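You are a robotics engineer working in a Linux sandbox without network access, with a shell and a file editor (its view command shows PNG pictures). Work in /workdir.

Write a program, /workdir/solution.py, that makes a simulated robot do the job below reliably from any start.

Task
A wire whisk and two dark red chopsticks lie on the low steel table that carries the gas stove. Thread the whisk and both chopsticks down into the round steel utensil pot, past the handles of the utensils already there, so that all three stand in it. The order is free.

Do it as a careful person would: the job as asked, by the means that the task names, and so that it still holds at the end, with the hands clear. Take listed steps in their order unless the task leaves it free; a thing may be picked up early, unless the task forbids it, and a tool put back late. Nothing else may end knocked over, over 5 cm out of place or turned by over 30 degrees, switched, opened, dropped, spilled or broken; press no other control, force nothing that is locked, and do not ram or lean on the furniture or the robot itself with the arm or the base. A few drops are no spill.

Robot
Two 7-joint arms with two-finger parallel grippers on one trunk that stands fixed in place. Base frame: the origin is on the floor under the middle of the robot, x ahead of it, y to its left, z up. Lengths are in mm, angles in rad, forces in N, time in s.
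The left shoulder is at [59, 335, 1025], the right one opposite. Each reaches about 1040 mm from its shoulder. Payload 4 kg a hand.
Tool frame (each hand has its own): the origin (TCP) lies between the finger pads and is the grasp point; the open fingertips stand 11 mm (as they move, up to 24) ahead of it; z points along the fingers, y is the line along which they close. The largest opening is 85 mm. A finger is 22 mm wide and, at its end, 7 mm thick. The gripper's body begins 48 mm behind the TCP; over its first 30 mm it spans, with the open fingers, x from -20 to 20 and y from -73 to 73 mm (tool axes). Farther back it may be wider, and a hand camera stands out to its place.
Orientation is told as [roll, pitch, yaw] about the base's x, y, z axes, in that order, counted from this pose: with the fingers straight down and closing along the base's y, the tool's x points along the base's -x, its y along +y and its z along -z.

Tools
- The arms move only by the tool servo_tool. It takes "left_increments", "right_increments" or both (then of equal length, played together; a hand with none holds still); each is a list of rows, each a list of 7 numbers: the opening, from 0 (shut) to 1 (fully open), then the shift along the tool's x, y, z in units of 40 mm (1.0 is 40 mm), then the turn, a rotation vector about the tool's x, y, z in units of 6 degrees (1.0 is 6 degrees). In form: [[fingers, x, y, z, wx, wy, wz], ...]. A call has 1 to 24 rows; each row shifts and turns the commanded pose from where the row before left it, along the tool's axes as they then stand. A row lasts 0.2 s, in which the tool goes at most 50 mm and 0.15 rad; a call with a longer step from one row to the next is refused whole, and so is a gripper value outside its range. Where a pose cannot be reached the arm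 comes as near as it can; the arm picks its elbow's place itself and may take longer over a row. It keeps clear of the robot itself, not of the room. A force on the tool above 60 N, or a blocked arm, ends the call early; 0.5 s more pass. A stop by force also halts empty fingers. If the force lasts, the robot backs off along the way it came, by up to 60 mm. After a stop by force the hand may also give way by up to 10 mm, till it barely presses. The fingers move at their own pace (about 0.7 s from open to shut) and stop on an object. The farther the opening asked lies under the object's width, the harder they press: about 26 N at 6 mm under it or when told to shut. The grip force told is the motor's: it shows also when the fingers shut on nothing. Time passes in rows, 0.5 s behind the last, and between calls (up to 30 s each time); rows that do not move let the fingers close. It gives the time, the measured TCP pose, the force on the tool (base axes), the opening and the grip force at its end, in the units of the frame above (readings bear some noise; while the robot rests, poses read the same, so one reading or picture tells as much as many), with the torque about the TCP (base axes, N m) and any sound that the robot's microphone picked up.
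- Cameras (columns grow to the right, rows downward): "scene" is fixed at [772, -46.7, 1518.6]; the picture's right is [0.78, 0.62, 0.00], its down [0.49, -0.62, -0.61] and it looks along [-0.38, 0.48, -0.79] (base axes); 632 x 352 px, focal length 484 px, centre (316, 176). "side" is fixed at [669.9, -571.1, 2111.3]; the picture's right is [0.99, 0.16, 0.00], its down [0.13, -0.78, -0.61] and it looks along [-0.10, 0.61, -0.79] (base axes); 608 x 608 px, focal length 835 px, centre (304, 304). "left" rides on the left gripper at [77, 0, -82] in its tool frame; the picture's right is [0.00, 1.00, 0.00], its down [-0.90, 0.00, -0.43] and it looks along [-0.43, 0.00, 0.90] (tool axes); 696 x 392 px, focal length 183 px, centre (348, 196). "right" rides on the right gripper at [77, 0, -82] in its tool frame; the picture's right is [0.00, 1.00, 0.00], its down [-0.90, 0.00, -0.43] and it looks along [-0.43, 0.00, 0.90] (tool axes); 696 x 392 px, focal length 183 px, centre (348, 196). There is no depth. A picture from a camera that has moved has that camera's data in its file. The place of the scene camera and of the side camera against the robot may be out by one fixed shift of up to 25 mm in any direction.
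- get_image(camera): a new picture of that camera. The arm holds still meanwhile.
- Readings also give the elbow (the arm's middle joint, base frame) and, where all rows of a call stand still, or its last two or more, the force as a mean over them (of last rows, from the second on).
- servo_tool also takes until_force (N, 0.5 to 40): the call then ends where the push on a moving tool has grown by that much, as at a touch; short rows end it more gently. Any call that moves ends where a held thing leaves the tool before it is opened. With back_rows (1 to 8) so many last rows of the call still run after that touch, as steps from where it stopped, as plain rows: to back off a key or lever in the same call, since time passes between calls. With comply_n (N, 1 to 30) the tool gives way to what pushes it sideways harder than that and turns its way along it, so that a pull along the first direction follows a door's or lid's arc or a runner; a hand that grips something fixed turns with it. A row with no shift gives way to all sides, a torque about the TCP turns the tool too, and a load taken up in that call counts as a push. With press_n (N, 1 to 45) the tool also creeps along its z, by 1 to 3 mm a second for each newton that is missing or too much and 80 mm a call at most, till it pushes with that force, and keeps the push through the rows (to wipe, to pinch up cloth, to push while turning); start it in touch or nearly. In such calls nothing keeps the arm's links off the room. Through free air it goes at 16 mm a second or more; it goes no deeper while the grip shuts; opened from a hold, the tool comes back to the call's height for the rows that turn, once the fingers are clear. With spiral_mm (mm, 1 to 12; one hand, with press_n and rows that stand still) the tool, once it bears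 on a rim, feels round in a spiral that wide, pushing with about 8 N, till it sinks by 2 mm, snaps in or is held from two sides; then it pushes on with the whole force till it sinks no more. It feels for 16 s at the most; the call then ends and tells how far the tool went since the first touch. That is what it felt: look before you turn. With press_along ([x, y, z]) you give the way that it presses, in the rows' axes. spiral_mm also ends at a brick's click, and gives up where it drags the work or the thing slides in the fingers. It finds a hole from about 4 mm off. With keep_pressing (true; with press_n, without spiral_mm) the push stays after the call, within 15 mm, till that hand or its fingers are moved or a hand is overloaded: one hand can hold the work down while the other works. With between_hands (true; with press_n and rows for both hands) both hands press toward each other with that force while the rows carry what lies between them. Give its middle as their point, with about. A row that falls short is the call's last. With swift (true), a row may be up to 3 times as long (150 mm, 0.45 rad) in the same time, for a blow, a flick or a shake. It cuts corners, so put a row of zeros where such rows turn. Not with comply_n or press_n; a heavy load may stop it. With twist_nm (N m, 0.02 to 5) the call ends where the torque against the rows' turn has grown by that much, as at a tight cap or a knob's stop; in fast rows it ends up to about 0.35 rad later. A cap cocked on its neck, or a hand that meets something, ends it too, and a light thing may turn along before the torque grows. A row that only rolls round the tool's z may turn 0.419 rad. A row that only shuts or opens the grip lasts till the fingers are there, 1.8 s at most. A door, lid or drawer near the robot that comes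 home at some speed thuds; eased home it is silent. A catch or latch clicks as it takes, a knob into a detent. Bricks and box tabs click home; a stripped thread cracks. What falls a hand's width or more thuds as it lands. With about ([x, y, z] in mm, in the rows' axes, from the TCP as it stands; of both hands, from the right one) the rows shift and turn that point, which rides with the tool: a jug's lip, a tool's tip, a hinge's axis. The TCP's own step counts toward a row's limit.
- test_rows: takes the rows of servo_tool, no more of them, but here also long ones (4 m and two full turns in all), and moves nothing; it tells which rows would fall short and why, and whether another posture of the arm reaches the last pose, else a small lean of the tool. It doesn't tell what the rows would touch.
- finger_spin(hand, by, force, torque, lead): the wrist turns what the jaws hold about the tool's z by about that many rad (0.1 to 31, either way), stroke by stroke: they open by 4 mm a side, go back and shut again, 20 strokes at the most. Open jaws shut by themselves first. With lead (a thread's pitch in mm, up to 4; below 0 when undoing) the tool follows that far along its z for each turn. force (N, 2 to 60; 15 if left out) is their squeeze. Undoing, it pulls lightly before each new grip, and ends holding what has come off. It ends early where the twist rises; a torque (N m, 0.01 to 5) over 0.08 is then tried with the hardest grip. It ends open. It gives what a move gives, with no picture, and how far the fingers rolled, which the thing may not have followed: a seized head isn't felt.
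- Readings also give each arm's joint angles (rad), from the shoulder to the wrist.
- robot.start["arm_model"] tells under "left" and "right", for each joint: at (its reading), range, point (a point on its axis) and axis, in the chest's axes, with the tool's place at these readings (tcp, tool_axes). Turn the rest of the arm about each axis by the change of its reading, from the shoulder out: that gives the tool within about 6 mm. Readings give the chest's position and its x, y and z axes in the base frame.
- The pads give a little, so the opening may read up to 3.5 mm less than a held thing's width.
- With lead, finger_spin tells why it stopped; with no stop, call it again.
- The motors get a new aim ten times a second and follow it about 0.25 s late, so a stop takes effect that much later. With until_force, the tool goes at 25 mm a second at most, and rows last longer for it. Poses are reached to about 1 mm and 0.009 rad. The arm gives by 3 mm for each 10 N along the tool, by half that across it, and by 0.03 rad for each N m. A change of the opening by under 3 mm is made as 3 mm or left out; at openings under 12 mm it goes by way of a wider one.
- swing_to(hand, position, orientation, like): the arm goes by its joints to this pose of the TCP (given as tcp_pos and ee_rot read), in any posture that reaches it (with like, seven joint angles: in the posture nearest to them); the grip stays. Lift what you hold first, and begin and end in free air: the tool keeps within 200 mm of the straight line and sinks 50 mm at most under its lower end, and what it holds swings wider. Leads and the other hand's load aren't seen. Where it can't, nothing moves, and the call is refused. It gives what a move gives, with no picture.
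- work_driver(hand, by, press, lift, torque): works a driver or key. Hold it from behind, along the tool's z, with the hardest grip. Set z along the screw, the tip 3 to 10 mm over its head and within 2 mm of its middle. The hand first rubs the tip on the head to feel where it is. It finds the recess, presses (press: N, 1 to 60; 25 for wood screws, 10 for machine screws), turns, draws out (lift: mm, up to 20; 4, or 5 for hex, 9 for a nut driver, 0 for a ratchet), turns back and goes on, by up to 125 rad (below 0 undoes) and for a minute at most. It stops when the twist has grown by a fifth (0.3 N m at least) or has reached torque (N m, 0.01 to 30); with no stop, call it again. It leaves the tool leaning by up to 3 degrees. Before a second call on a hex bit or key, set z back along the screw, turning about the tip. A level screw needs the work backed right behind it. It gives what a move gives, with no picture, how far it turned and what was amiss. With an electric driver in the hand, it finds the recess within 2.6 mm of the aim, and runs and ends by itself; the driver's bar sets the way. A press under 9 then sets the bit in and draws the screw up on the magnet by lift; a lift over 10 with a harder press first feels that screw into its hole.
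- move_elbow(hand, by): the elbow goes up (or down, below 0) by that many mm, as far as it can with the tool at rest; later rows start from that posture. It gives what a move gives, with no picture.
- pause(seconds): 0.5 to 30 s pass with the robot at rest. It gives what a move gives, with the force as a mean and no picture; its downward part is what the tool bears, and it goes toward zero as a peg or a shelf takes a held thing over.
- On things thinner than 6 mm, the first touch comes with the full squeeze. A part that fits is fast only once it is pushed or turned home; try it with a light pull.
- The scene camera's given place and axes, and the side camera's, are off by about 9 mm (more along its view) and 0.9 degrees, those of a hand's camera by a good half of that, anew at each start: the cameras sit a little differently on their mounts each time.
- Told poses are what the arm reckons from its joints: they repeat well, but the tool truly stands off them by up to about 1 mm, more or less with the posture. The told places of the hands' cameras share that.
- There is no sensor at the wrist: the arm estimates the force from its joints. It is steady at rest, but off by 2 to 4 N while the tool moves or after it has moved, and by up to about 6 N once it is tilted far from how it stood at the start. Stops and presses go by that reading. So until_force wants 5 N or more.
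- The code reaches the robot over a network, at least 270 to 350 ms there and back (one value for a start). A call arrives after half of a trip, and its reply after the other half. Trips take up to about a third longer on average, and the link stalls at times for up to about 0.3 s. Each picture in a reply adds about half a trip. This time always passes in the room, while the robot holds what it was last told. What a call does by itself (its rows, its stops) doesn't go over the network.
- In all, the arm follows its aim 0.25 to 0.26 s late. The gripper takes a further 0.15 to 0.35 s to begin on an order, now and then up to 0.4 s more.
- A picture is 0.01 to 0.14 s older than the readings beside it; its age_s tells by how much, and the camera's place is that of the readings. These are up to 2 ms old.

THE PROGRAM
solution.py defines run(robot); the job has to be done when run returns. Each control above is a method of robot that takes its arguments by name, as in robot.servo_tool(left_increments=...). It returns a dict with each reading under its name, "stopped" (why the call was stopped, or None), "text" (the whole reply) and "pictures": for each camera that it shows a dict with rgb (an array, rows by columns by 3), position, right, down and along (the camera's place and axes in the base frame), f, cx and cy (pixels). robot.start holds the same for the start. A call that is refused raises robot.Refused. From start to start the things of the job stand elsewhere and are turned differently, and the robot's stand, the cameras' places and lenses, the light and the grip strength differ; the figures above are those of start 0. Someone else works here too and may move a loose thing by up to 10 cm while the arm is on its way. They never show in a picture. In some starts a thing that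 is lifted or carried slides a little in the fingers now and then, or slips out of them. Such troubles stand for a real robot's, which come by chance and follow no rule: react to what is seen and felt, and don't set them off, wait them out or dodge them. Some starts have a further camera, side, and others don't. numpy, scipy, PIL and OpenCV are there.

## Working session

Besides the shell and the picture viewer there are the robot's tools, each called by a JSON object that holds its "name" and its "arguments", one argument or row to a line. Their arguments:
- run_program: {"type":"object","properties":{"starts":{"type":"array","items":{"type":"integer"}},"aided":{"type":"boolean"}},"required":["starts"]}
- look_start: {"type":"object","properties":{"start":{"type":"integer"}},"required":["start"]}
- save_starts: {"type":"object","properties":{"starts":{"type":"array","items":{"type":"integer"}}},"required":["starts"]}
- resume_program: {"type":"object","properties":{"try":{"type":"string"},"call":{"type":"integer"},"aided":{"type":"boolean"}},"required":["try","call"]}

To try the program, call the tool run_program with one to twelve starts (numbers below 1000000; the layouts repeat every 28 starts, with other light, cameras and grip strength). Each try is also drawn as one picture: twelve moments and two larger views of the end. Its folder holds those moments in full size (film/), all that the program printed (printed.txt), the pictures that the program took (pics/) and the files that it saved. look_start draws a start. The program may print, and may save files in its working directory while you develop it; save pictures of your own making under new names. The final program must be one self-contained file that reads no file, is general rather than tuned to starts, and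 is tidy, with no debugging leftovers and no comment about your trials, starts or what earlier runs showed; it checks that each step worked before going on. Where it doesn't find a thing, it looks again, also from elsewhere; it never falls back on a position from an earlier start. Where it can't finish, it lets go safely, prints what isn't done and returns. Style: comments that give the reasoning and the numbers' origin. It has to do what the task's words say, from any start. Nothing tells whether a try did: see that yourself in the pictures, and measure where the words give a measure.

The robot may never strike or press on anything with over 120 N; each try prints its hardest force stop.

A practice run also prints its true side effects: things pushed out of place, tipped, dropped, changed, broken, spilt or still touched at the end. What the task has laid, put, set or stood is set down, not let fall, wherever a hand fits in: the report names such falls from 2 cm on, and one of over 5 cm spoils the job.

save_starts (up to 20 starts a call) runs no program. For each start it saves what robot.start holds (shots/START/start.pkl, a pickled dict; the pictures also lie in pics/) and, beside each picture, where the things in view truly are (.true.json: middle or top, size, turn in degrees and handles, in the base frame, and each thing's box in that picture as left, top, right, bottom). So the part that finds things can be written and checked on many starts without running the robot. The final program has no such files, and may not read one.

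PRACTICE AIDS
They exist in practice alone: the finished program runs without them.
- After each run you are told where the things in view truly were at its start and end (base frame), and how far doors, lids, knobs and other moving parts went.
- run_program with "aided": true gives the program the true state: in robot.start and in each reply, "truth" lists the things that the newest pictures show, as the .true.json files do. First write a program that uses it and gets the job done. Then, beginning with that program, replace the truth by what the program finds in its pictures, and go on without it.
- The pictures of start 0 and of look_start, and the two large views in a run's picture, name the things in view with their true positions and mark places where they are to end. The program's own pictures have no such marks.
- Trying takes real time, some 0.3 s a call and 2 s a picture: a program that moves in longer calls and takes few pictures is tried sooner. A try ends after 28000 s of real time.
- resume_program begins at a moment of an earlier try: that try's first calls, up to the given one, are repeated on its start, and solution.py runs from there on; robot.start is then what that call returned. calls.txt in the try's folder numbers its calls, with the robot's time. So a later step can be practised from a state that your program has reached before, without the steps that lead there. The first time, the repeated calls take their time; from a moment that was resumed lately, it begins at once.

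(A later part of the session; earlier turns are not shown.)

View /workdir/v/m0.png

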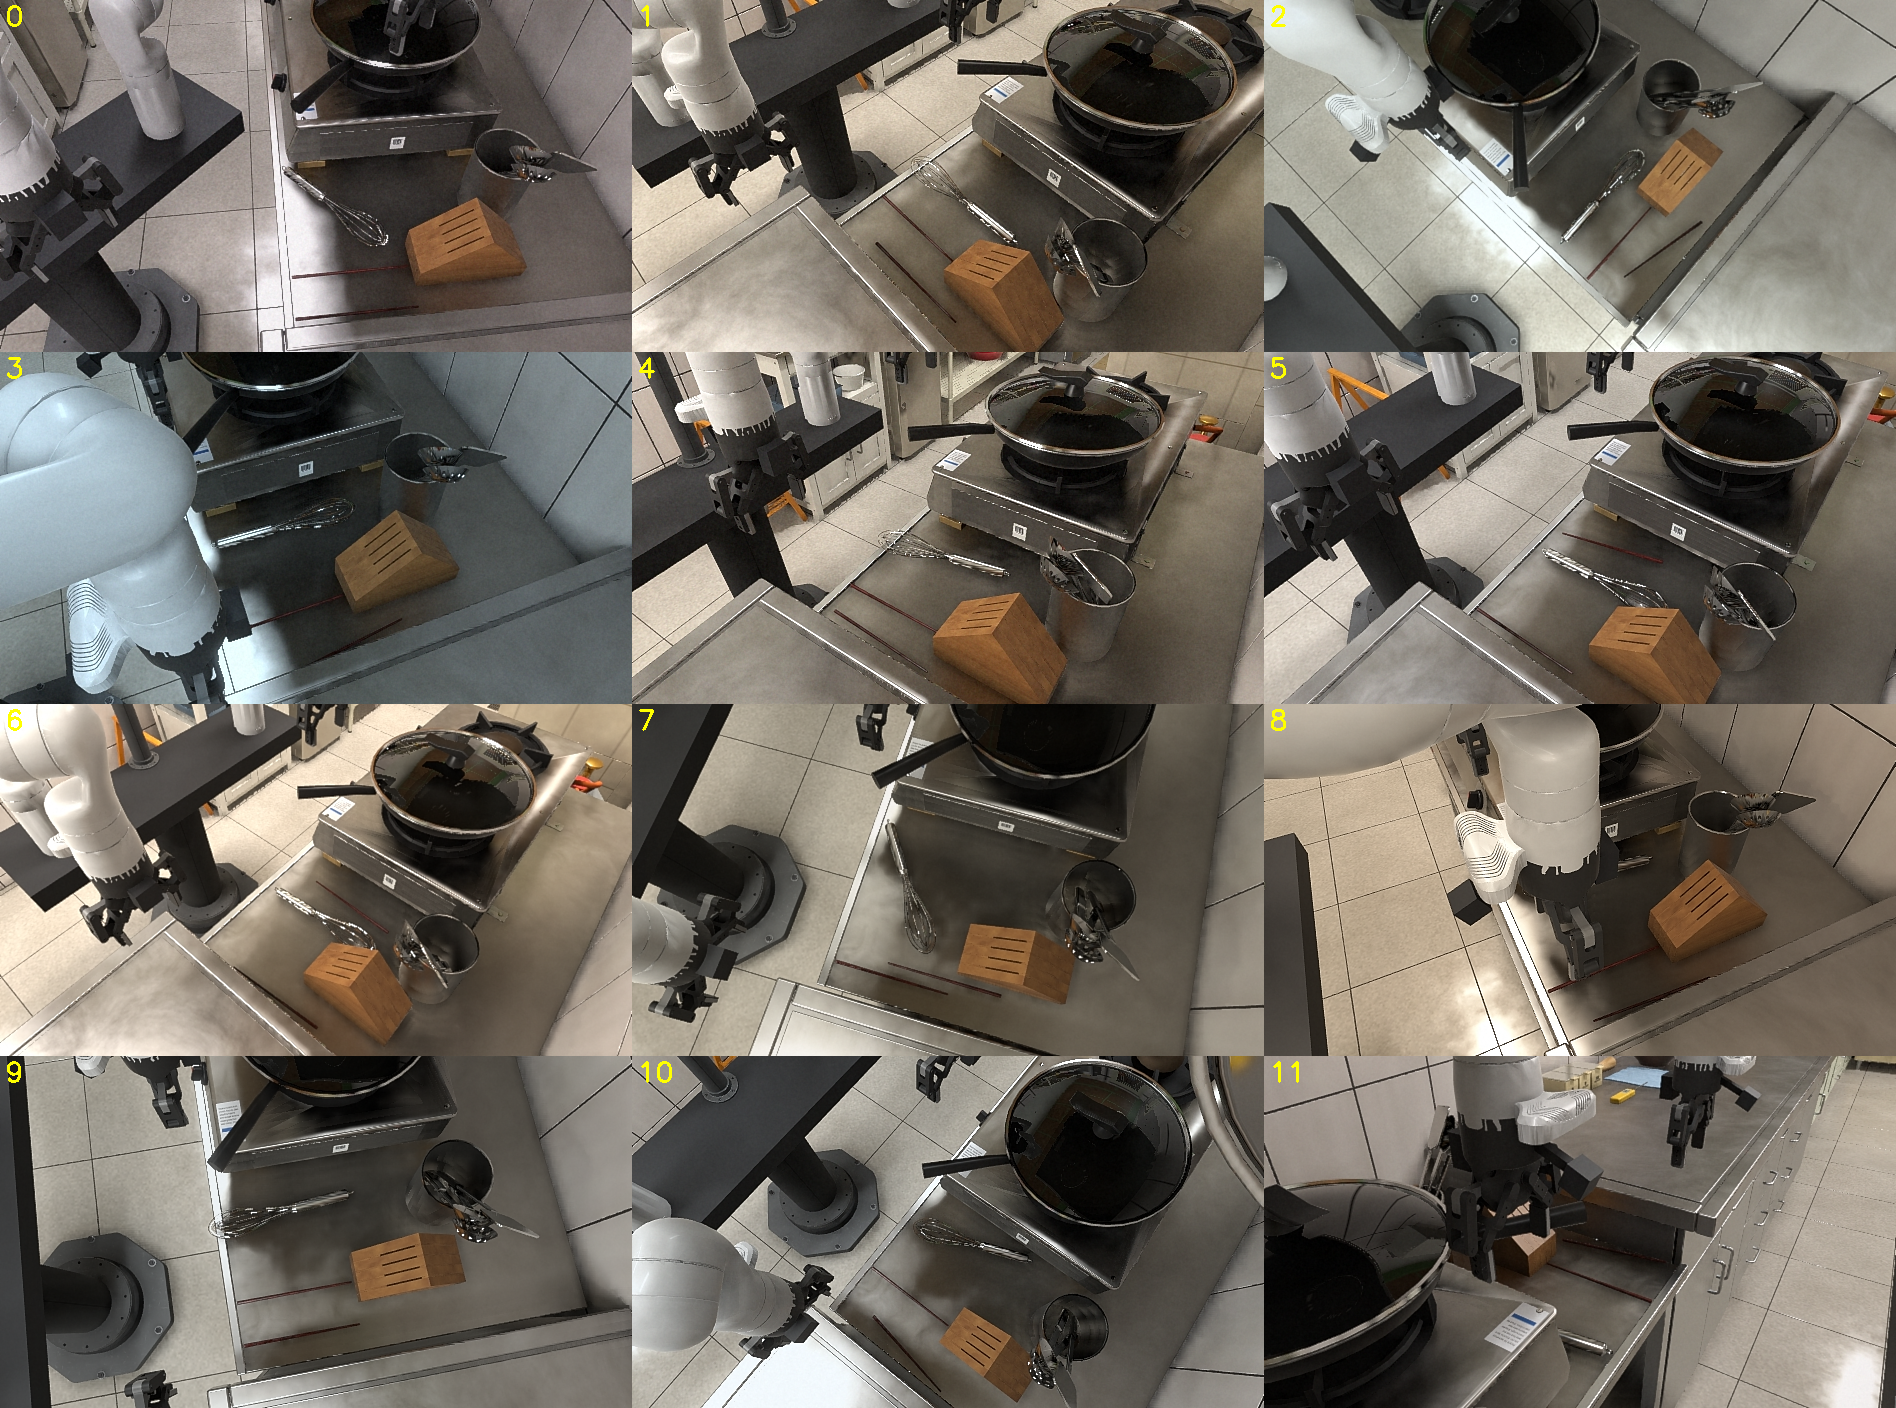

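```bash
cd /workdir; cat > summ.py <<'E'
import json,glob,pickle,sys
import numpy as np
for s in range(40):
    T={}
    for f in glob.glob(f'shots/{s}/pics/*.true.json'):
        for t in json.load(open(f))['things']:
            k=(t['name'],tuple(t.get('centre',t.get('top'))))
            T[k]=t
    st=pickle.load(open(f'shots/{s}/start.pkl','rb'))
    wok=[t for t in T.values() if t['name']=='black wok']
    if not wok: print(s,'no wok'); continue
    wok=wok[0]
    a=np.radians(wok['yaw']+132); R=np.array([[np.cos(a),-np.sin(a)],[np.sin(a),np.cos(a)]])
    o=np.array(wok['centre'][:2])-R@np.array([712,236.])
    f=lambda p: np.round(R.T@(np.array(p[:2])-o)).astype(int).tolist()
    out=f"{s:2d} rot {np.degrees(a):4.0f} base@{f([0,0])} "
    for k,t in sorted(T.items()):
        if k[0] in('red lacquer chopstick','whisk'):
            out+=f" {k[0][:1]}{f(t['centre'])} {((t['yaw']-np.degrees(a)+180)%360-180):.0f} t{t['tilt']}"
    for k,t in sorted(T.items()):
        if k[0] in('utensil pot','slotted wooden block'):
            out+=f" {k[0][:1]}{f(k[1])}"
    print(out, 'side' in st['pictures'])
E
python3 summ.py; python3 - <<'E'
import json,glob
names={}
for f in glob.glob('/workdir/shots/*/pics/*.true.json'):
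    for t in json.load(open(f))['things']:
        names.setdefault(t['name'],(f,t))
for k,v in names.items(): print(k,v)
E
```

```text
 0 rot   45 base@[0, 50]  r[630, -120] 0 t0 r[630, -200] 0 t0 w[613, 27] -51 t0 s[845, -115] u[935, 15] True
 1 rot    0 base@[0, 0]  r[630, -120] 0 t0 r[706, -199] 0 t0 w[646, -15] -177 t0 s[845, -115] True
 2 rot    0 base@[0, 50]  r[630, -120] 0 t0 r[685, -202] 167 t0 w[680, -20] 0 t0 False
 3 rot    0 base@[-50, 0]  r[630, -120] 0 t0 r[709, -211] 7 t0 w[690, 51] -5 t0 s[845, -115] True
 4 rot    0 base@[0, -50]  r[630, -120] 0 t0 r[647, -189] -3 t0 w[634, 32] -167 t4 s[845, -115] True
 5 rot    0 base@[0, -100]  r[630, -200] 0 t0 r[645, 68] -166 t0 w[680, -20] 0 t0 True
 6 rot    0 base@[0, 50]  r[705, 57] 178 t0 r[716, -221] -176 t0 w[680, -20] 0 t0 s[845, -115] True
 7 rot    0 base@[-50, -50]  r[630, -200] 0 t0 r[725, -176] -180 t0 w[606, -21] -58 t0 u[935, 15] False
 8 rot    0 base@[0, -50]  r[630, -120] 0 t0 r[678, -207] 176 t0 w[695, 80] 177 t0 s[845, -115] True
 9 rot    0 base@[0, 0]  r[630, -200] 0 t0 r[630, -120] 0 t0 w[634, 35] -175 t2 u[935, 15] False
10 rot    0 base@[0, 0]  r[630, -120] 0 t0 r[701, -221] -9 t0 w[674, 62] -160 t0 s[845, -115] True
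11 rot    0 base@[0, -100]  r[630, -120] 0 t0 r[651, -224] -171 t0 w[660, 52] 10 t0 s[845, -115] True
12 rot    0 base@[0, 0]  r[630, -120] 0 t0 r[709, -216] 174 t0 w[680, -20] 0 t0 True
13 rot    0 base@[0, 50]  r[615, -204] -147 t0 r[630, -120] 0 t0 w[635, 53] 165 t2 s[845, -115] True
14 rot    0 base@[0, 0]  r[630, -200] 0 t0 r[630, -120] 0 t0 w[683, 21] 177 t0 True
15 rot    0 base@[0, 50]  r[630, -120] 0 t0 r[660, -209] -173 t0 w[634, 71] 171 t2 s[845, -115] u[935, 15] True
16 rot    0 base@[0, 50]  r[630, -120] 0 t0 r[656, -209] 11 t0 w[679, 63] 177 t0 s[845, -115] u[935, 15] True
17 rot  -45 base@[-50, 0]  r[630, -120] 0 t0 r[788, -207] 9 t0 w[662, 73] -13 t0 s[845, -115] u[935, 15] True
18 rot    0 base@[0, 50]  r[630, -120] 0 t0 r[672, -225] 6 t0 w[680, -20] 0 t0 s[845, -115] True
19 rot    0 base@[0, -50]  r[630, -120] 0 t0 r[701, -208] 14 t0 w[693, -3] 6 t0 s[845, -115] u[935, 15] False
20 rot    0 base@[-50, -50]  r[630, -200] 0 t0 r[634, -101] -33 t0 w[688, 54] 175 t0 True
21 rot    0 base@[0, 50]  r[632, -224] -171 t0 r[642, -76] 38 t0 w[675, 53] -7 t0 s[845, -115] True
22 rot    0 base@[0, 50]  r[630, -120] 0 t0 r[661, -212] -18 t0 w[703, 39] 29 t0 True
23 rot    0 base@[0, 0]  r[630, -120] 0 t0 r[690, -224] 178 t0 w[688, -2] -179 t0 s[845, -115] u[935, 15] True
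24 rot    0 base@[0, -200]  r[630, -120] 0 t0 r[772, -210] 168 t0 w[692, 76] -166 t0 s[845, -115] True
25 rot    0 base@[0, -50]  r[630, -200] 0 t0 r[630, -120] 0 t0 w[695, 39] 177 t0 s[845, -115] True
26 rot    0 base@[0, 0]  r[630, -120] 0 t0 r[717, -222] -177 t0 w[652, 29] 25 t0 s[845, -115] True
27 rot    0 base@[0, 0]  r[630, -120] 0 t0 r[748, -204] 14 t0 w[680, -20] 0 t0 s[845, -115] True
28 rot   45 base@[0, 50]  r[630, -120] 0 t0 r[630, -200] 0 t0 w[613, 27] -51 t0 s[845, -115] u[935, 15] True
29 rot    0 base@[0, 0]  r[630, -120] 0 t0 r[706, -199] 0 t0 w[646, -15] -177 t0 s[845, -115] u[935, 15] True
30 rot    0 base@[0, 50]  r[630, -120] 0 t0 r[685, -202] 167 t0 w[680, -20] 0 t0 u[935, 15] True
31 rot    0 base@[-50, 0]  r[630, -120] 0 t0 r[709, -211] 7 t0 w[690, 51] -5 t0 u[935, 15] True
32 rot    0 base@[0, -50]  r[630, -120] 0 t0 r[647, -189] -3 t0 w[634, 32] -167 t4 s[845, -115] True
33 rot    0 base@[0, -100]  r[630, -200] 0 t0 r[645, 68] -166 t0 w[680, -20] 0 t0 s[845, -115] u[935, 15] True
34 rot    0 base@[0, 50]  r[705, 57] 178 t0 r[716, -221] -176 t0 w[680, -20] 0 t0 True
35 rot    0 base@[-50, -50]  r[630, -200] 0 t0 r[725, -176] -180 t0 w[606, -21] -58 t0 True
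36 rot    0 base@[0, -50]  r[630, -120] 0 t0 r[678, -207] 176 t0 w[695, 80] 177 t0 True
37 rot    0 base@[0, 0]  r[630, -200] 0 t0 r[630, -120] 0 t0 w[634, 35] -175 t2 s[845, -115] u[935, 15] True
38 rot    0 base@[0, 0]  r[630, -120] 0 t0 r[701, -221] -9 t0 w[674, 62] -160 t0 s[845, -115] False
39 rot    0 base@[0, -100]  r[630, -120] 0 t0 r[651, -224] -171 t0 w[660, 52] 10 t0 True
whisk ('/workdir/shots/3/pics/000_side.true.json', {'name': 'whisk', 'centre': [740.0, 51.0, 707.0], 'size': [289.0, 56.0, 53.0], 'yaw': -5.0, 'tilt': 0, 'foot_top_z': [680.0, 733.0], 'handles': [[660.0, 56.0, 694.0]], 'box': [263, 319, 313, 351]})
red lacquer chopstick ('/workdir/shots/3/pics/000_side.true.json', {'name': 'red lacquer chopstick', 'centre': [759.0, -211.0, 683.0], 'size': [220.0, 6.0, 6.0], 'yaw': 7.0, 'tilt': 0, 'foot_top_z': [680.0, 686.0], 'box': [408, 379, 455, 415]})
near burner knob ('/workdir/shots/3/pics/000_side.true.json', {'name': 'near burner knob', 'centre': [582.0, 295.0, 789.0], 'handles': [[573.0, 295.0, 792.0]], 'moves': 'turns', 'axis': [-0.95, 0.0, 0.31], 'pivot': [591.0, 295.0, 786.0], 'now': 0.0, 'shut_open': [0.0, 160.0], 'box': [184, 234, 203, 255]})
black wok ('/workdir/shots/3/pics/000_side.true.json', {'name': 'black wok', 'centre': [762.0, 236.0, 912.0], 'size': [484.0, 318.0, 88.0], 'yaw': -132.0, 'tilt': 0, 'foot_top_z': [868.0, 956.0], 'handles': [[641.0, 102.0, 940.0]], 'box': [214, 88, 371, 274]})
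glass wok lid ('/workdir/shots/3/pics/000_side.true.json', {'name': 'glass wok lid', 'centre': [815.0, 295.0, 984.0], 'size': [332.0, 332.0, 73.0], 'yaw': 0.0, 'tilt': 0, 'foot_top_z': [947.0, 1021.0], 'handles': [[805.0, 295.0, 1010.0]], 'box': [212, 84, 375, 203]})
far burner knob ('/workdir/shots/3/pics/000_side.true.json', {'name': 'far burner knob', 'centre': [582.0, 630.0, 789.0], 'handles': [[573.0, 630.0, 792.0]], 'moves': 'turns', 'axis': [-0.95, 0.0, 0.31], 'pivot': [591.0, 630.0, 786.0], 'now': 0.0, 'shut_open': [0.0, 160.0], 'box': [112, 140, 129, 160]})
slotted wooden block ('/workdir/shots/3/pics/000_side.true.json', {'name': 'slotted wooden block', 'centre': [895.0, -115.0, 750.0], 'size': [200.0, 90.0, 140.0], 'yaw': 0.0, 'tilt': 0, 'foot_top_z': [680.0, 820.0], 'box': [388, 285, 494, 384]})
utensil pot ('/workdir/shots/23/pics/000_side.true.json', {'name': 'utensil pot', 'top': [935.0, 15.0, 684.0], 'size': [83.0, 83.0], 'yaw': 0.0})
steel worktop first drawer ('/workdir/shots/23/pics/000_side.true.json', {'name': 'steel worktop first drawer', 'centre': [750.0, -575.0, 648.0], 'handles': [[494.0, -575.0, 674.0]], 'moves': 'slides', 'axis': [-1.0, 0.0, 0.0], 'now': 0.0, 'shut_open': [0.0, 464.0]})
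steel skimmer ('/workdir/shots/17/pics/000_side.true.json', {'name': 'steel skimmer', 'centre': [662.0, -704.0, 811.0], 'size': [23.0, 65.0, 309.0], 'yaw': 19.0, 'tilt': 35, 'foot_top_z': [674.0, 949.0], 'handles': [[713.0, -669.0, 733.0]], 'box': [478, 256, 526, 272]})
steel ladle ('/workdir/shots/17/pics/000_side.true.json', {'name': 'steel ladle', 'centre': [672.0, -717.0, 820.0], 'size': [23.0, 65.0, 309.0], 'yaw': 15.0, 'tilt': 28, 'foot_top_z': [678.0, 963.0], 'handles': [[723.0, -706.0, 735.0]], 'box': [484, 243, 520, 271]})
steel wok turner ('/workdir/shots/17/pics/000_side.true.json', {'name': 'steel wok turner', 'centre': [690.0, -728.0, 826.0], 'size': [10.0, 70.0, 325.0], 'yaw': 14.0, 'tilt': 32, 'foot_top_z': [678.0, 973.0], 'handles': [[732.0, -688.0, 735.0]], 'box': [474, 240, 551, 272]})
steel utensil pot ('/workdir/shots/17/pics/000_side.true.json', {'name': 'steel utensil pot', 'centre': [707.0, -686.0, 755.0], 'size': [120.0, 117.0, 150.0], 'yaw': -45.0, 'tilt': 0, 'foot_top_z': [680.0, 830.0], 'box': [440, 232, 502, 315]})
```

View /workdir/v/m1.png

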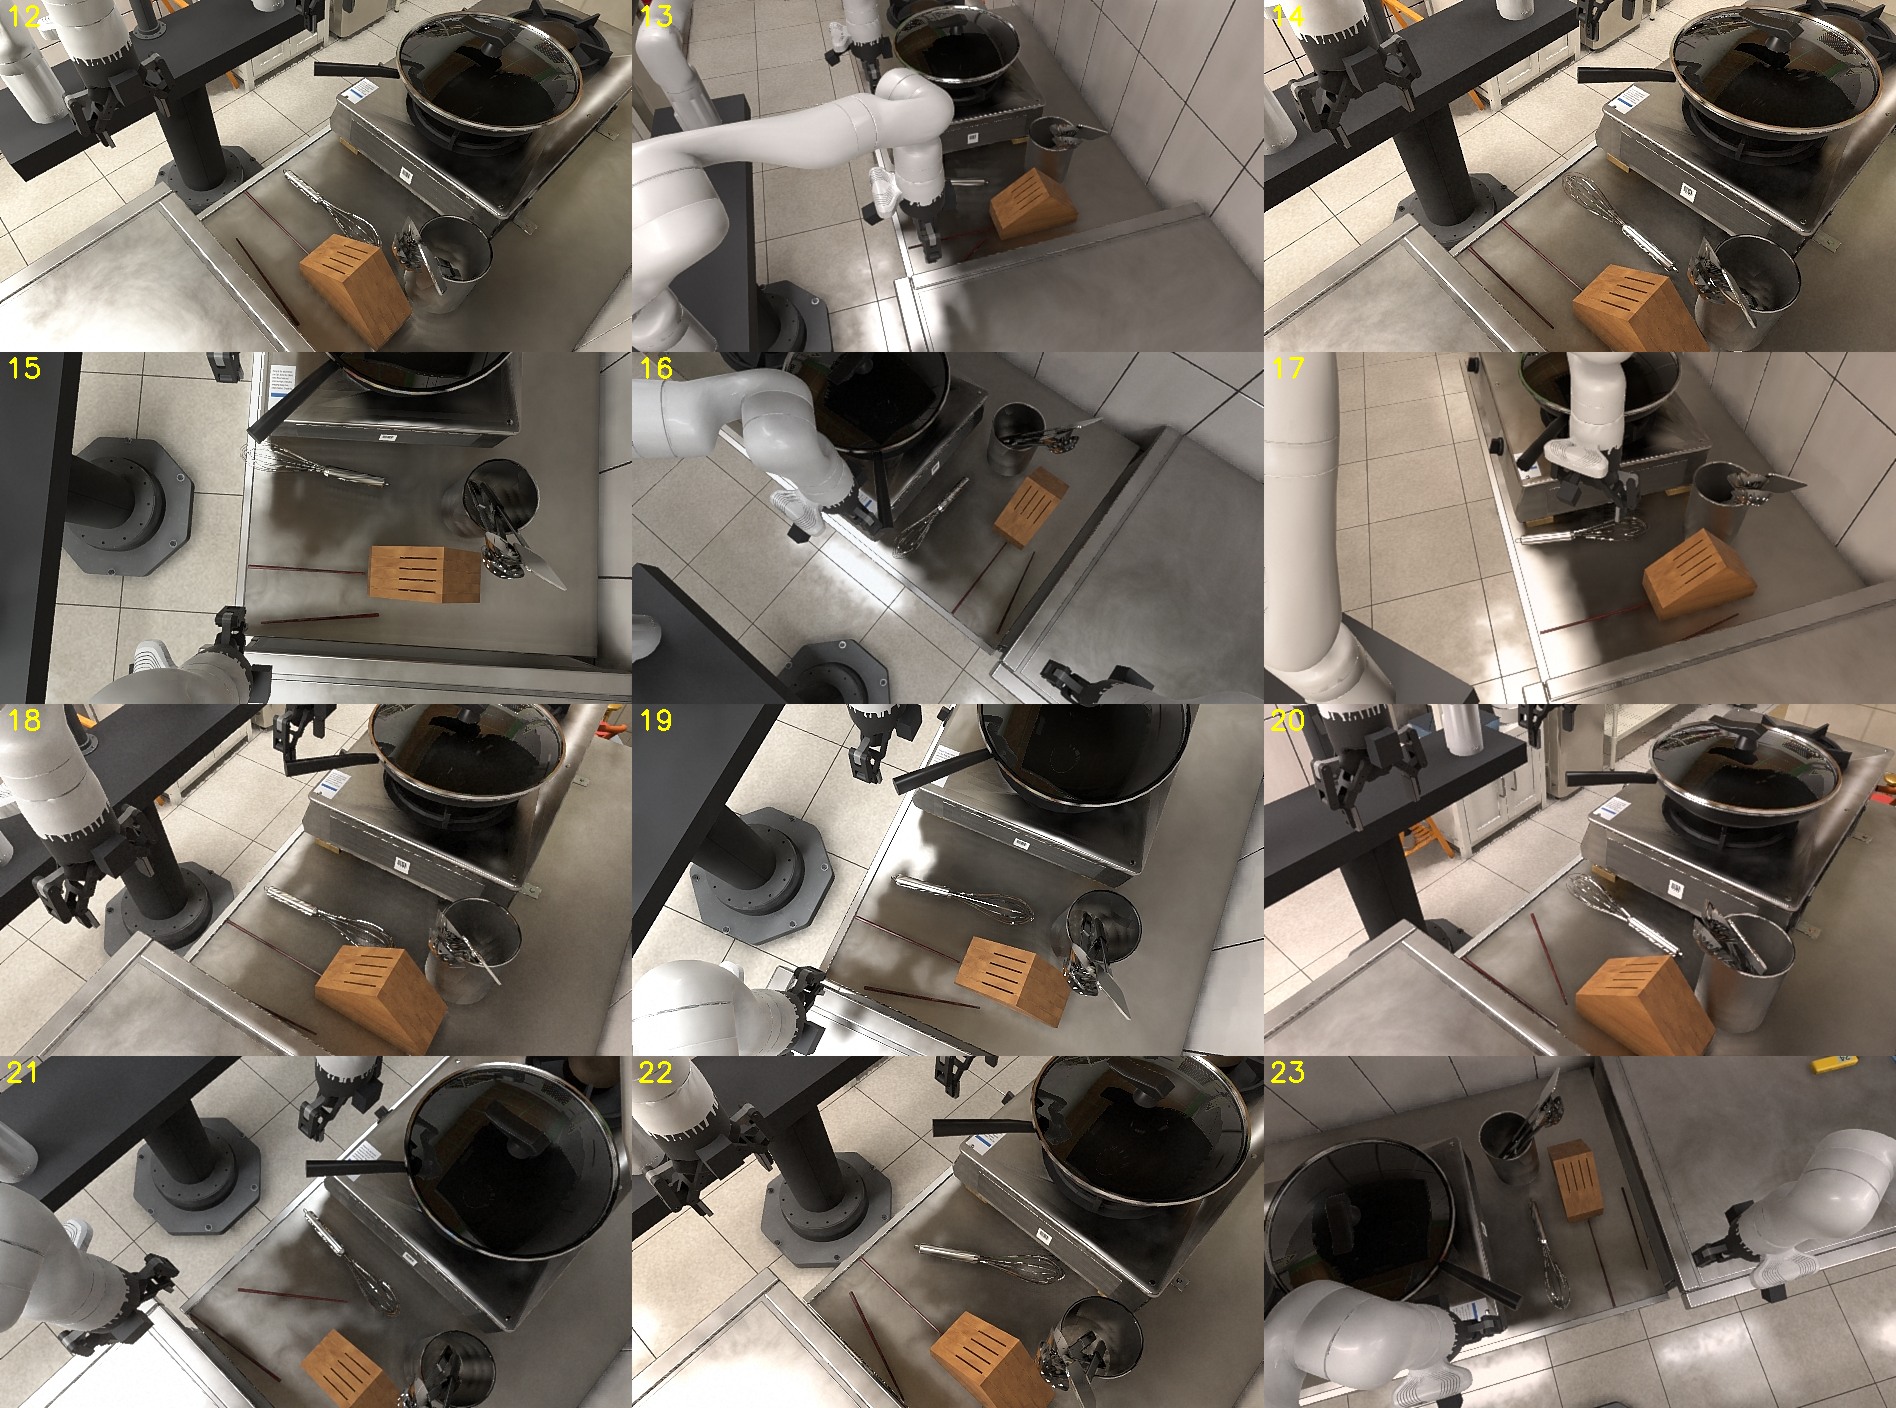

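```bash
cd /workdir; mkdir -p dev; cat > dev/base.py <<'E'
import numpy as np, pickle, time
from scipy.spatial.transform import Rotation as Rot
R0=np.diag([-1.,1,-1])
def rpy2R(r): return Rot.from_euler('xyz',r).as_matrix()@R0
def R2rpy(R): return Rot.from_matrix(R@R0).as_euler('xyz')
def rv(v): return Rot.from_rotvec(v).as_matrix()
class Bot:
    def __init__(s,robot):
        s.r=robot; s.last=robot.start; s.log=[]; s.grip={'left':1.,'right':1.}
    def pose(s,h): return np.array(s.last[h+'_tcp_pos'],float), rpy2R(s.last[h+'_ee_rot'])
    def rec(s,rep,tag=''):
        if 'left_tcp_pos' in rep: s.last=rep
        s.log.append((tag,rep)); return rep
    def rows(s,h,p,R,step=40,turn=0.12,grip=None):
        p0,Ra=s.pose(h); g=s.grip[h] if grip is None else grip
        w=Rot.from_matrix(Ra.T@R).as_rotvec(); d=np.array(p,float)-p0
        n=int(max(1,np.ceil(np.linalg.norm(d)/step),np.ceil(np.linalg.norm(w)/turn)))
        out=[]
        for i in range(n):
            Ri=Ra@rv(w*i/n)
            out.append([float(g)]+(Ri.T@d/n/40).tolist()+(w/n/np.radians(6)).tolist())
        return out
    def move(s,h,p,R,step=40,turn=0.12,grip=None,**kw):
        rows=s.rows(h,p,R,step,turn,grip)
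        if grip is not None: s.grip[h]=grip
        for i in range(0,len(rows),24):
            t=time.time()
            rep=s.rec(s.r.servo_tool(**{h+'_increments':rows[i:i+24]},**kw),'move')
            if rep['stopped']: print('STOP',rep['stopped']); break
        q,Q=s.pose(h)
        print('move',h,np.round(p),'err',np.round(q-p,1),round(np.linalg.norm(Rot.from_matrix(Q.T@R).as_rotvec()),3),'q',rep[h+'_joint angles'],'F',rep[h+'_force'],'w',rep[h+'_width'],'t',rep['t'],list(rep.get('pictures',{})))
        return rep
    def pic(s,c):
        return s.rec(s.r.get_image(camera=c),'pic '+c)
    def save(s):
        pickle.dump([('start',s.r.start)]+s.log,open('log.pkl','wb'))
E
cat > dev/e1.py <<'E'
def run(robot):
    b=Bot(robot); h='right'
    d=np.radians
    rep=b.move('left',[400,450,1150],rpy2R([0,0,0]))
    print(rep['text']); print(rep.keys())
    b.move(h,[500,-300,1050],rpy2R([0,0,0]))
    rep=b.pic(h); print(rep['text']); print(rep.keys())
    rep=robot.test_rows(right_increments=[[1,-10,0,0,0,0,0],[1,-10,0,0,0,0,0]]); print(rep)
    for p,r in [([560,-80,1000],[0,0,0]),([560,-80,850],[0,0,0]),([650,-80,900],[0,0,0]),([650,-80,900],[0,0,d(-60)]),([650,-100,900],[0,0,d(70)]),
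                ([700,-60,1050],[0,d(-10),0]),([800,-20,1080],[0,d(-20),0]),([650,-80,950],[0,0,0]),([420,-80,800],[0,d(-35),0]),([400,-80,700],[0,d(-55),0]),([420,-150,900],[0,d(-20),d(30)]),([420,50,1000],[0,d(-20),d(-30)])]:
        b.move(h,p,rpy2R(r)); b.pic(h); b.pic('side')
    b.save()
E
cat dev/base.py dev/e1.py > solution.py
```

```text
(no output)
```

{"name": "run_program", "arguments": {
  "starts": [1],
  "aided": true
}}

```text
start 1: the program ran to its end; ended at 42 s after 40 calls; force stops 0; side effects: none; picture: runs/003_start1/film.png
truly, at the start (base frame, mm): whisk middle [646.0, -15.0, 707.0], turned -177.0 degrees; red lacquer chopstick middle [706.0, -199.0, 683.0], turned 0.0 degrees; red lacquer chopstick middle [630.0, -120.0, 683.0], turned 0.0 degrees; black wok middle [712.0, 236.0, 912.0], turned -132.0 degrees; near burner knob middle [532.0, 295.0, 789.0], turned to 0.0 degrees (shut 0.0, open 160.0); glass wok lid middle [765.0, 295.0, 984.0], turned 0.0 degrees; slotted wooden block middle [845.0, -115.0, 750.0], turned 0.0 degrees; steel worktop first drawer middle [750.0, -575.0, 648.0], slid to 0.0 (shut 0.0, open 464.0); steel skimmer middle [916.0, -30.0, 811.0], turned 64.0 degrees; steel ladle middle [932.0, -32.0, 820.0], turned 60.0 degrees
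truly, at the end (base frame, mm): whisk middle [646.0, -15.0, 707.0], turned -177.0 degrees; red lacquer chopstick middle [706.0, -199.0, 683.0], turned 0.0 degrees; red lacquer chopstick middle [630.0, -120.0, 683.0], turned 0.0 degrees; near burner knob middle [532.0, 295.0, 789.0], turned to 0.0 degrees (shut 0.0, open 160.0); black wok middle [712.0, 236.0, 912.0], turned -132.0 degrees; far burner knob middle [532.0, 630.0, 789.0], turned to 0.0 degrees (shut 0.0, open 160.0); glass wok lid middle [765.0, 295.0, 984.0], turned 0.0 degrees
truly, parts that move: near burner knob turns from 0 (shut) to 160 (open) degrees: 0 at the start, 0 to 0 on the way, 0 at the end; steel worktop first drawer slides from 0 (shut) to 464 (open) mm: 0 at the start, 0 to 0 on the way, 0 at the end; far burner knob turns from 0 (shut) to 160 (open) degrees: 0 at the start, 0 to 0 on the way, 0 at the end
': 'red lacquer chopstick', 'centre': [630.0, -120.0, 683.0], 'size': [220.0, 6.0, 6.0], 'yaw': 0.0, 'tilt': 0, 'foot_top_z': [680.0, 686.0]}, {'name': 'near burner knob', 'centre': [532.0, 295.0, 789.0], 'handles': [[523.0, 295.0, 792.0]], 'moves': 'turns', 'axis': [-0.95, 0.0, 0.31], 'pivot': [541.0, 295.0, 786.0], 'now': 0.0, 'shut_open': [0.0, 160.0]}, {'name': 'far burner knob', 'centre': [532.0, 630.0, 789.0], 'handles': [[523.0, 630.0, 792.0]], 'moves': 'turns', 'axis': [-0.95, 0.0, 0.31], 'pivot': [541.0, 630.0, 786.0], 'now': 0.0, 'shut_open': [0.0, 160.0]}, {'name': 'glass wok lid', 'centre': [765.0, 295.0, 984.0], 'size': [332.0, 332.0, 73.0], 'yaw': 0.0, 'tilt': 0, 'foot_top_z': [947.0, 1021.0], 'handles': [[755.0, 295.0, 1010.0]]}], 'pictures': {}}
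move right [ 560  -80 1000] err [ 0.2  0.5 -0.5] 0.007 q [0.993, 0.892, 1.319, 1.127, -0.857, 1.672, -3.061] F [-0.1, -1.3, 0.8] w 85.3 t 8.2 []
move right [560 -80 850] err [0.1 0.3 0.2] 0.004 q [1.026, 1.052, 1.227, 1.393, -0.993, 1.368, -2.925] F [1.3, -0.1, -0.2] w 85.3 t 11.0 []
move right [650 -80 900] err [ 0.7 -0.1 -0.5] 0.004 q [0.799, 1.166, 1.363, 0.899, -1.127, 1.67, -3.063] F [-0.8, -0.4, 0.5] w 85.3 t 13.5 []
move right [650 -80 900] err [0.4 0.1 0. ] 1.016 q [0.817, 1.251, 1.585, 0.906, -1.323, 1.777, -3.056] F [-0.1, 0.0, 0.4] w 85.3 t 15.7 []
move right [ 650 -100  900] err [ 0.1 -0.3  0.1] 0.005 q [0.81, 1.213, 1.517, 0.962, -1.244, 1.726, -1.756] F [-0.5, 1.0, 0.4] w 85.3 t 19.8 []
move right [ 700  -60 1050] err [ -7.8  -4.5 -21.1] 0.177 q [0.693, 1.117, 1.696, 0.531, -1.422, 1.869, -3.063] F [-0.3, -2.2, -0.9] w 85.3 t 23.6 []
move right [ 800  -20 1080] err [-106.2  -44.4  -50.1] 0.253 q [0.695, 1.115, 1.696, 0.539, -1.422, 1.862, -3.065] F [-0.7, -2.0, -0.7] w 85.3 t 25.6 []
move right [650 -80 950] err [0.3 0.  0.3] 0.009 q [0.777, 1.243, 1.765, 0.799, -1.461, 1.932, -3.058] F [0.0, -0.9, -1.0] w 85.3 t 28.2 []
move right [420 -80 800] err [-0.6  1.5 -1. ] 0.003 q [1.728, 1.869, 2.04, 2.34, -1.78, 1.578, -2.663] F [-0.9, -3.0, 0.2] w 85.3 t 32.3 []
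move right [400 -80 700] err [19.3  0.8 98. ] 0.344 q [1.733, 1.876, 2.04, 2.34, -1.778, 1.574, -2.667] F [-0.8, -2.7, 0.5] w 85.3 t 34.4 []
move right [ 420 -150  900] err [ 0.2 -0.1  0.2] 0.011 q [1.33, 1.292, 2.08, 2.251, -1.386, 1.761, -1.641] F [-1.0, -1.7, -1.1] w 85.3 t 37.3 []
move right [ 420   50 1000] err [ -0.1 -56.6 -28.7] 0.295 q [1.489, 1.536, 2.416, 1.714, -1.398, 2.049, -3.06] F [-0.9, -1.6, -1.4] w 85.3 t 40.8 []
```

```bash
cd /workdir; ls runs/003_start1 runs/003_start1/pics; cut -c1-900 runs/003_start1/printed.txt | head -70; cat runs/003_start1/calls.txt | cut -c1-200| head
```

```text
runs/003_start1:
calls.txt
film
film.png
log.pkl
pics
printed.txt
solution.py

runs/003_start1/pics:
000_left.json
000_left.png
000_right.json
000_right.png
000_scene.json
000_scene.png
000_side.json
000_side.png
004_right.json
004_right.png
007_right.json
007_right.png
008_side.json
008_side.png
011_right.json
011_right.png
012_side.json
012_side.png
014_right.json
014_right.png
015_side.json
015_side.png
017_right.json
017_right.png
019_side.json
019_side.png
021_right.json
021_right.png
022_side.json
022_side.png
025_right.json
025_right.png
026_side.json
026_side.png
028_right.json
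028_right.png
029_side.json
029_side.png
031_right.json
031_right.png
032_side.json
032_side.png
035_right.json
035_right.png
036_side.json
036_side.png
039_right.json
039_right.png
040_side.json
040_side.png
042_right.json
042_right.png
043_side.json
043_side.png
046_right.json
046_right.png
047_side.json
047_side.png
move left [ 400  450 1150] err [ 0.5 -1.3 -1.1] 0.0 q [-1.299, 0.389, -1.445, 1.382, 0.389, 1.698, 3.058] F [-0.6, 0.1, 0.7] w 85.3 t 3.7 []
t: 3.7
left_tcp_pos: [400.5, 448.7, 1148.9]
left_ee_rot: [0.0, 0.0, 0.0]
left_force: [-0.6, 0.1, 0.7]
left_ft_torque: [-0.03, -0.09, 0.03]
left_width: 85.3
left_gripper_force: 0.1
left_joint angles: [-1.299, 0.389, -1.445, 1.382, 0.389, 1.698, 3.058]
left_elbow: [91.2, 481.1, 1416.0]
right_tcp_pos: [518.9, -326.6, 921.3]
right_ee_rot: [-0.002, -0.002, 0.002]
right_force: [-0.4, -0.1, 0.2]
right_ft_torque: [0.08, -0.04, -0.01]
right_width: 85.3
right_gripper_force: 0.1
right_joint angles: [0.733, 0.75, 1.251, 1.688, -0.745, 1.265, -2.459]
right_elbow: [282.9, -142.1, 1329.0]
left joints allow a turn about the tool's z of: [0.524, -6.283]
chest position: [-0.0, 0.0, 1024.8]
chest axes: [[1.0, 0.0, 0.0], [0.0, 1.0, 0.0], [0.0, 0.0, 1.0]]
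dict_keys(['stopped', 'text', 't', 'left_tcp_pos', 'left_ee_rot', 'left_force', 'left_ft_torque', 'left_width', 'left_gripper_force', 'left_joint angles', 'left_elbow', 'right_tcp_pos', 'right_ee_rot', 'right_force', 'right_ft_torque', 'right_width', 'right_gripper_force', 'right_joint angles', 'right_elbow', "left joints allow a turn about the tool's z of", 'chest position', 'chest axes', 'truth', 'pictures'])
move right [ 500 -300 1050] err [-0.3 -0.4  0.6] 0.006 q [0.876, 0.578, 1.386, 1.489, -0.569, 1.532, -2.646] F [0.7, 0.3, -1.0] w 85.3 t 5.3 []
taken
dict_keys(['stopped', 'text', 'taken', 'truth', 'pictures'])
{'stopped': None, 'text': 'right hand would fall short: row 1, 2 (row 1: joint 7 at its end (1 is at the shoulder); short by 190.0 mm and 0.0 rad; no clear posture reaches the last pose from here)', 'right hand would fall short': 'row 1, 2 (row 1: joint 7 at its end (1 is at the shoulder); short by 190.0 mm and 0.0 rad; no clear posture reaches the last pose from here)', 'truth': [{'name': 'whisk', 'centre': [646.0, -15.0, 707.0], 'size': [289.0, 56.0, 53.0], 'yaw': -177.0, 'tilt': 0, 'foot_top_z': [680.0, 733.0], 'handles': [[726.0, -9.0, 694.0]]}, {'name': 'red lacquer chopstick', 'centre': [706.0, -199.0, 683.0], 'size': [220.0, 6.0, 6.0], 'yaw': 0.0, 'tilt': 0, 'foot_top_z': [680.0, 686.0]}, {'name': 'red lacquer chopstick', 'centre': [630.0, -120.0, 683.0], 'size': [220.0, 6.0, 6.0], 'yaw': 0.0, 'tilt': 0, 'foot_top_z': [680.0, 686.0]}, {'name': 'near burner knob', 'centre': [532.0,
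move right [ 560  -80 1000] err [ 0.2  0.5 -0.5] 0.007 q [0.993, 0.892, 1.319, 1.127, -0.857, 1.672, -3.061] F [-0.1, -1.3, 0.8] w 85.3 t 8.2 []
move right [560 -80 850] err [0.1 0.3 0.2] 0.004 q [1.026, 1.052, 1.227, 1.393, -0.993, 1.368, -2.925] F [1.3, -0.1, -0.2] w 85.3 t 11.0 []
move right [650 -80 900] err [ 0.7 -0.1 -0.5] 0.004 q [0.799, 1.166, 1.363, 0.899, -1.127, 1.67, -3.063] F [-0.8, -0.4, 0.5] w 85.3 t 13.5 []
move right [650 -80 900] err [0.4 0.1 0. ] 1.016 q [0.817, 1.251, 1.585, 0.906, -1.323, 1.777, -3.056] F [-0.1, 0.0, 0.4] w 85.3 t 15.7 []
move right [ 650 -100  900] err [ 0.1 -0.3  0.1] 0.005 q [0.81, 1.213, 1.517, 0.962, -1.244, 1.726, -1.756] F [-0.5, 1.0, 0.4] w 85.3 t 19.8 []
move right [ 700  -60 1050] err [ -7.8  -4.5 -21.1] 0.177 q [0.693, 1.117, 1.696, 0.531, -1.422, 1.869, -3.063] F [-0.3, -2.2, -0.9] w 85.3 t 23.6 []
move right [ 800  -20 1080] err [-106.2  -44.4  -50.1] 0.253 q [0.695, 1.115, 1.696, 0.539, -1.422, 1.862, -3.065] F [-0.7, -2.0, -0.7] w 85.3 t 25.6 []
move right [650 -80 950] err [0.3 0.  0.3] 0.009 q [0.777, 1.243, 1.765, 0.799, -1.461, 1.932, -3.058] F [0.0, -0.9, -1.0] w 85.3 t 28.2 []
move right [420 -80 800] err [-0.6  1.5 -1. ] 0.003 q [1.728, 1.869, 2.04, 2.34, -1.78, 1.578, -2.663] F [-0.9, -3.0, 0.2] w 85.3 t 32.3 []
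move right [400 -80 700] err [19.3  0.8 98. ] 0.344 q [1.733, 1.876, 2.04, 2.34, -1.778, 1.574, -2.667] F [-0.8, -2.7, 0.5] w 85.3 t 34.4 []
move right [ 420 -150  900] err [ 0.2 -0.1  0.2] 0.011 q [1.33, 1.292, 2.08, 2.251, -1.386, 1.761, -1.641] F [-1.0, -1.7, -1.1] w 85.3 t 37.3 []
move right [ 420   50 1000] err [ -0.1 -56.6 -28.7] 0.295 q [1.489, 1.536, 2.416, 1.714, -1.398, 2.049, -3.06] F [-0.9, -1.6, -1.4] w 85.3 t 40.8 []
1 3.7 s servo_tool
2 5.3 s servo_tool
3 5.7 s get_image
4 6.2 s test_rows
5 8.2 s servo_tool
6 8.5 s get_image
7 9.0 s get_image
8 11.0 s servo_tool
9 11.3 s get_image
10 11.8 s get_image
```

View /workdir/runs/003_start1/film.png

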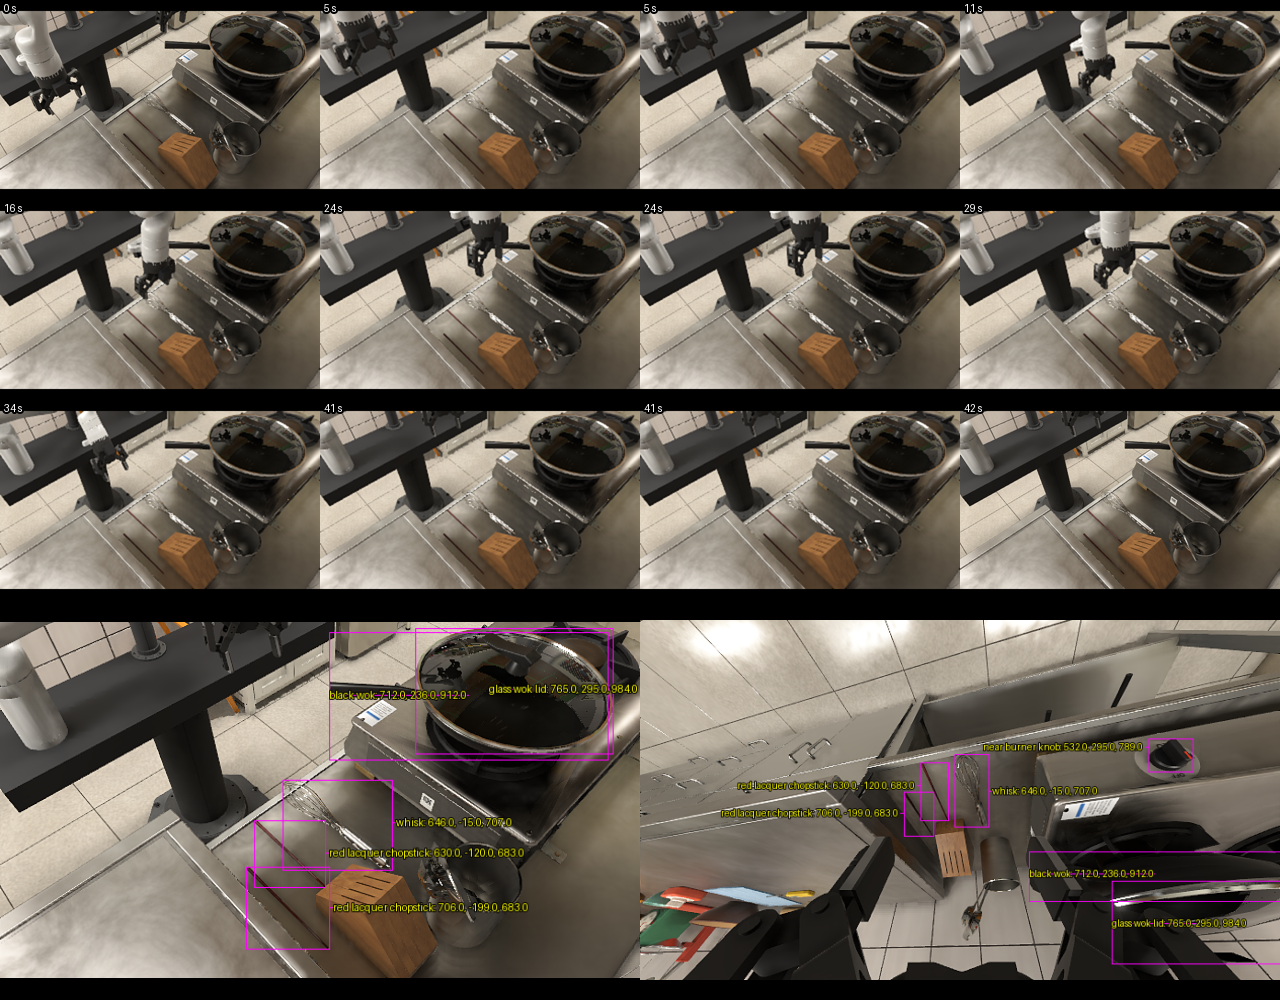

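```bash
cd /workdir; cat > mont.py <<'E'
import sys,cv2,numpy as np,os
def mont(files,out,cols=2,scale=1.0):
    ims=[]
    for f in files:
        im=cv2.imread(f); 
        if scale!=1: im=cv2.resize(im,None,fx=scale,fy=scale,interpolation=cv2.INTER_CUBIC if scale>1 else cv2.INTER_AREA)
        cv2.putText(im,'/'.join(f.split('/')[-3::2])[-28:],(5,18),0,0.55,(0,255,255),1); ims.append(im)
    H=max(i.shape[0] for i in ims); W=max(i.shape[1] for i in ims)
    ims=[cv2.copyMakeBorder(i,0,H-i.shape[0],0,W-i.shape[1],0) for i in ims]
    while len(ims)%cols: ims.append(np.zeros_like(ims[0]))
    cv2.imwrite(out,np.vstack([np.hstack(ims[i:i+cols]) for i in range(0,len(ims),cols)]))
if __name__=='__main__':
    mont(sys.argv[4:],sys.argv[1],int(sys.argv[2]),float(sys.argv[3]))
E
P=runs/003_start1/pics; python3 mont.py v/a.png 2 1.4 $P/007_right.png $P/011_right.png $P/014_right.png $P/021_right.png $P/025_right.png $P/035_right.png;  python3 mont.py v/b.png 3 1.0 $P/008_side.png $P/012_side.png $P/015_side.png $P/022_side.png $P/036_side.png $P/043_side.png
```

```text
(no output)
```

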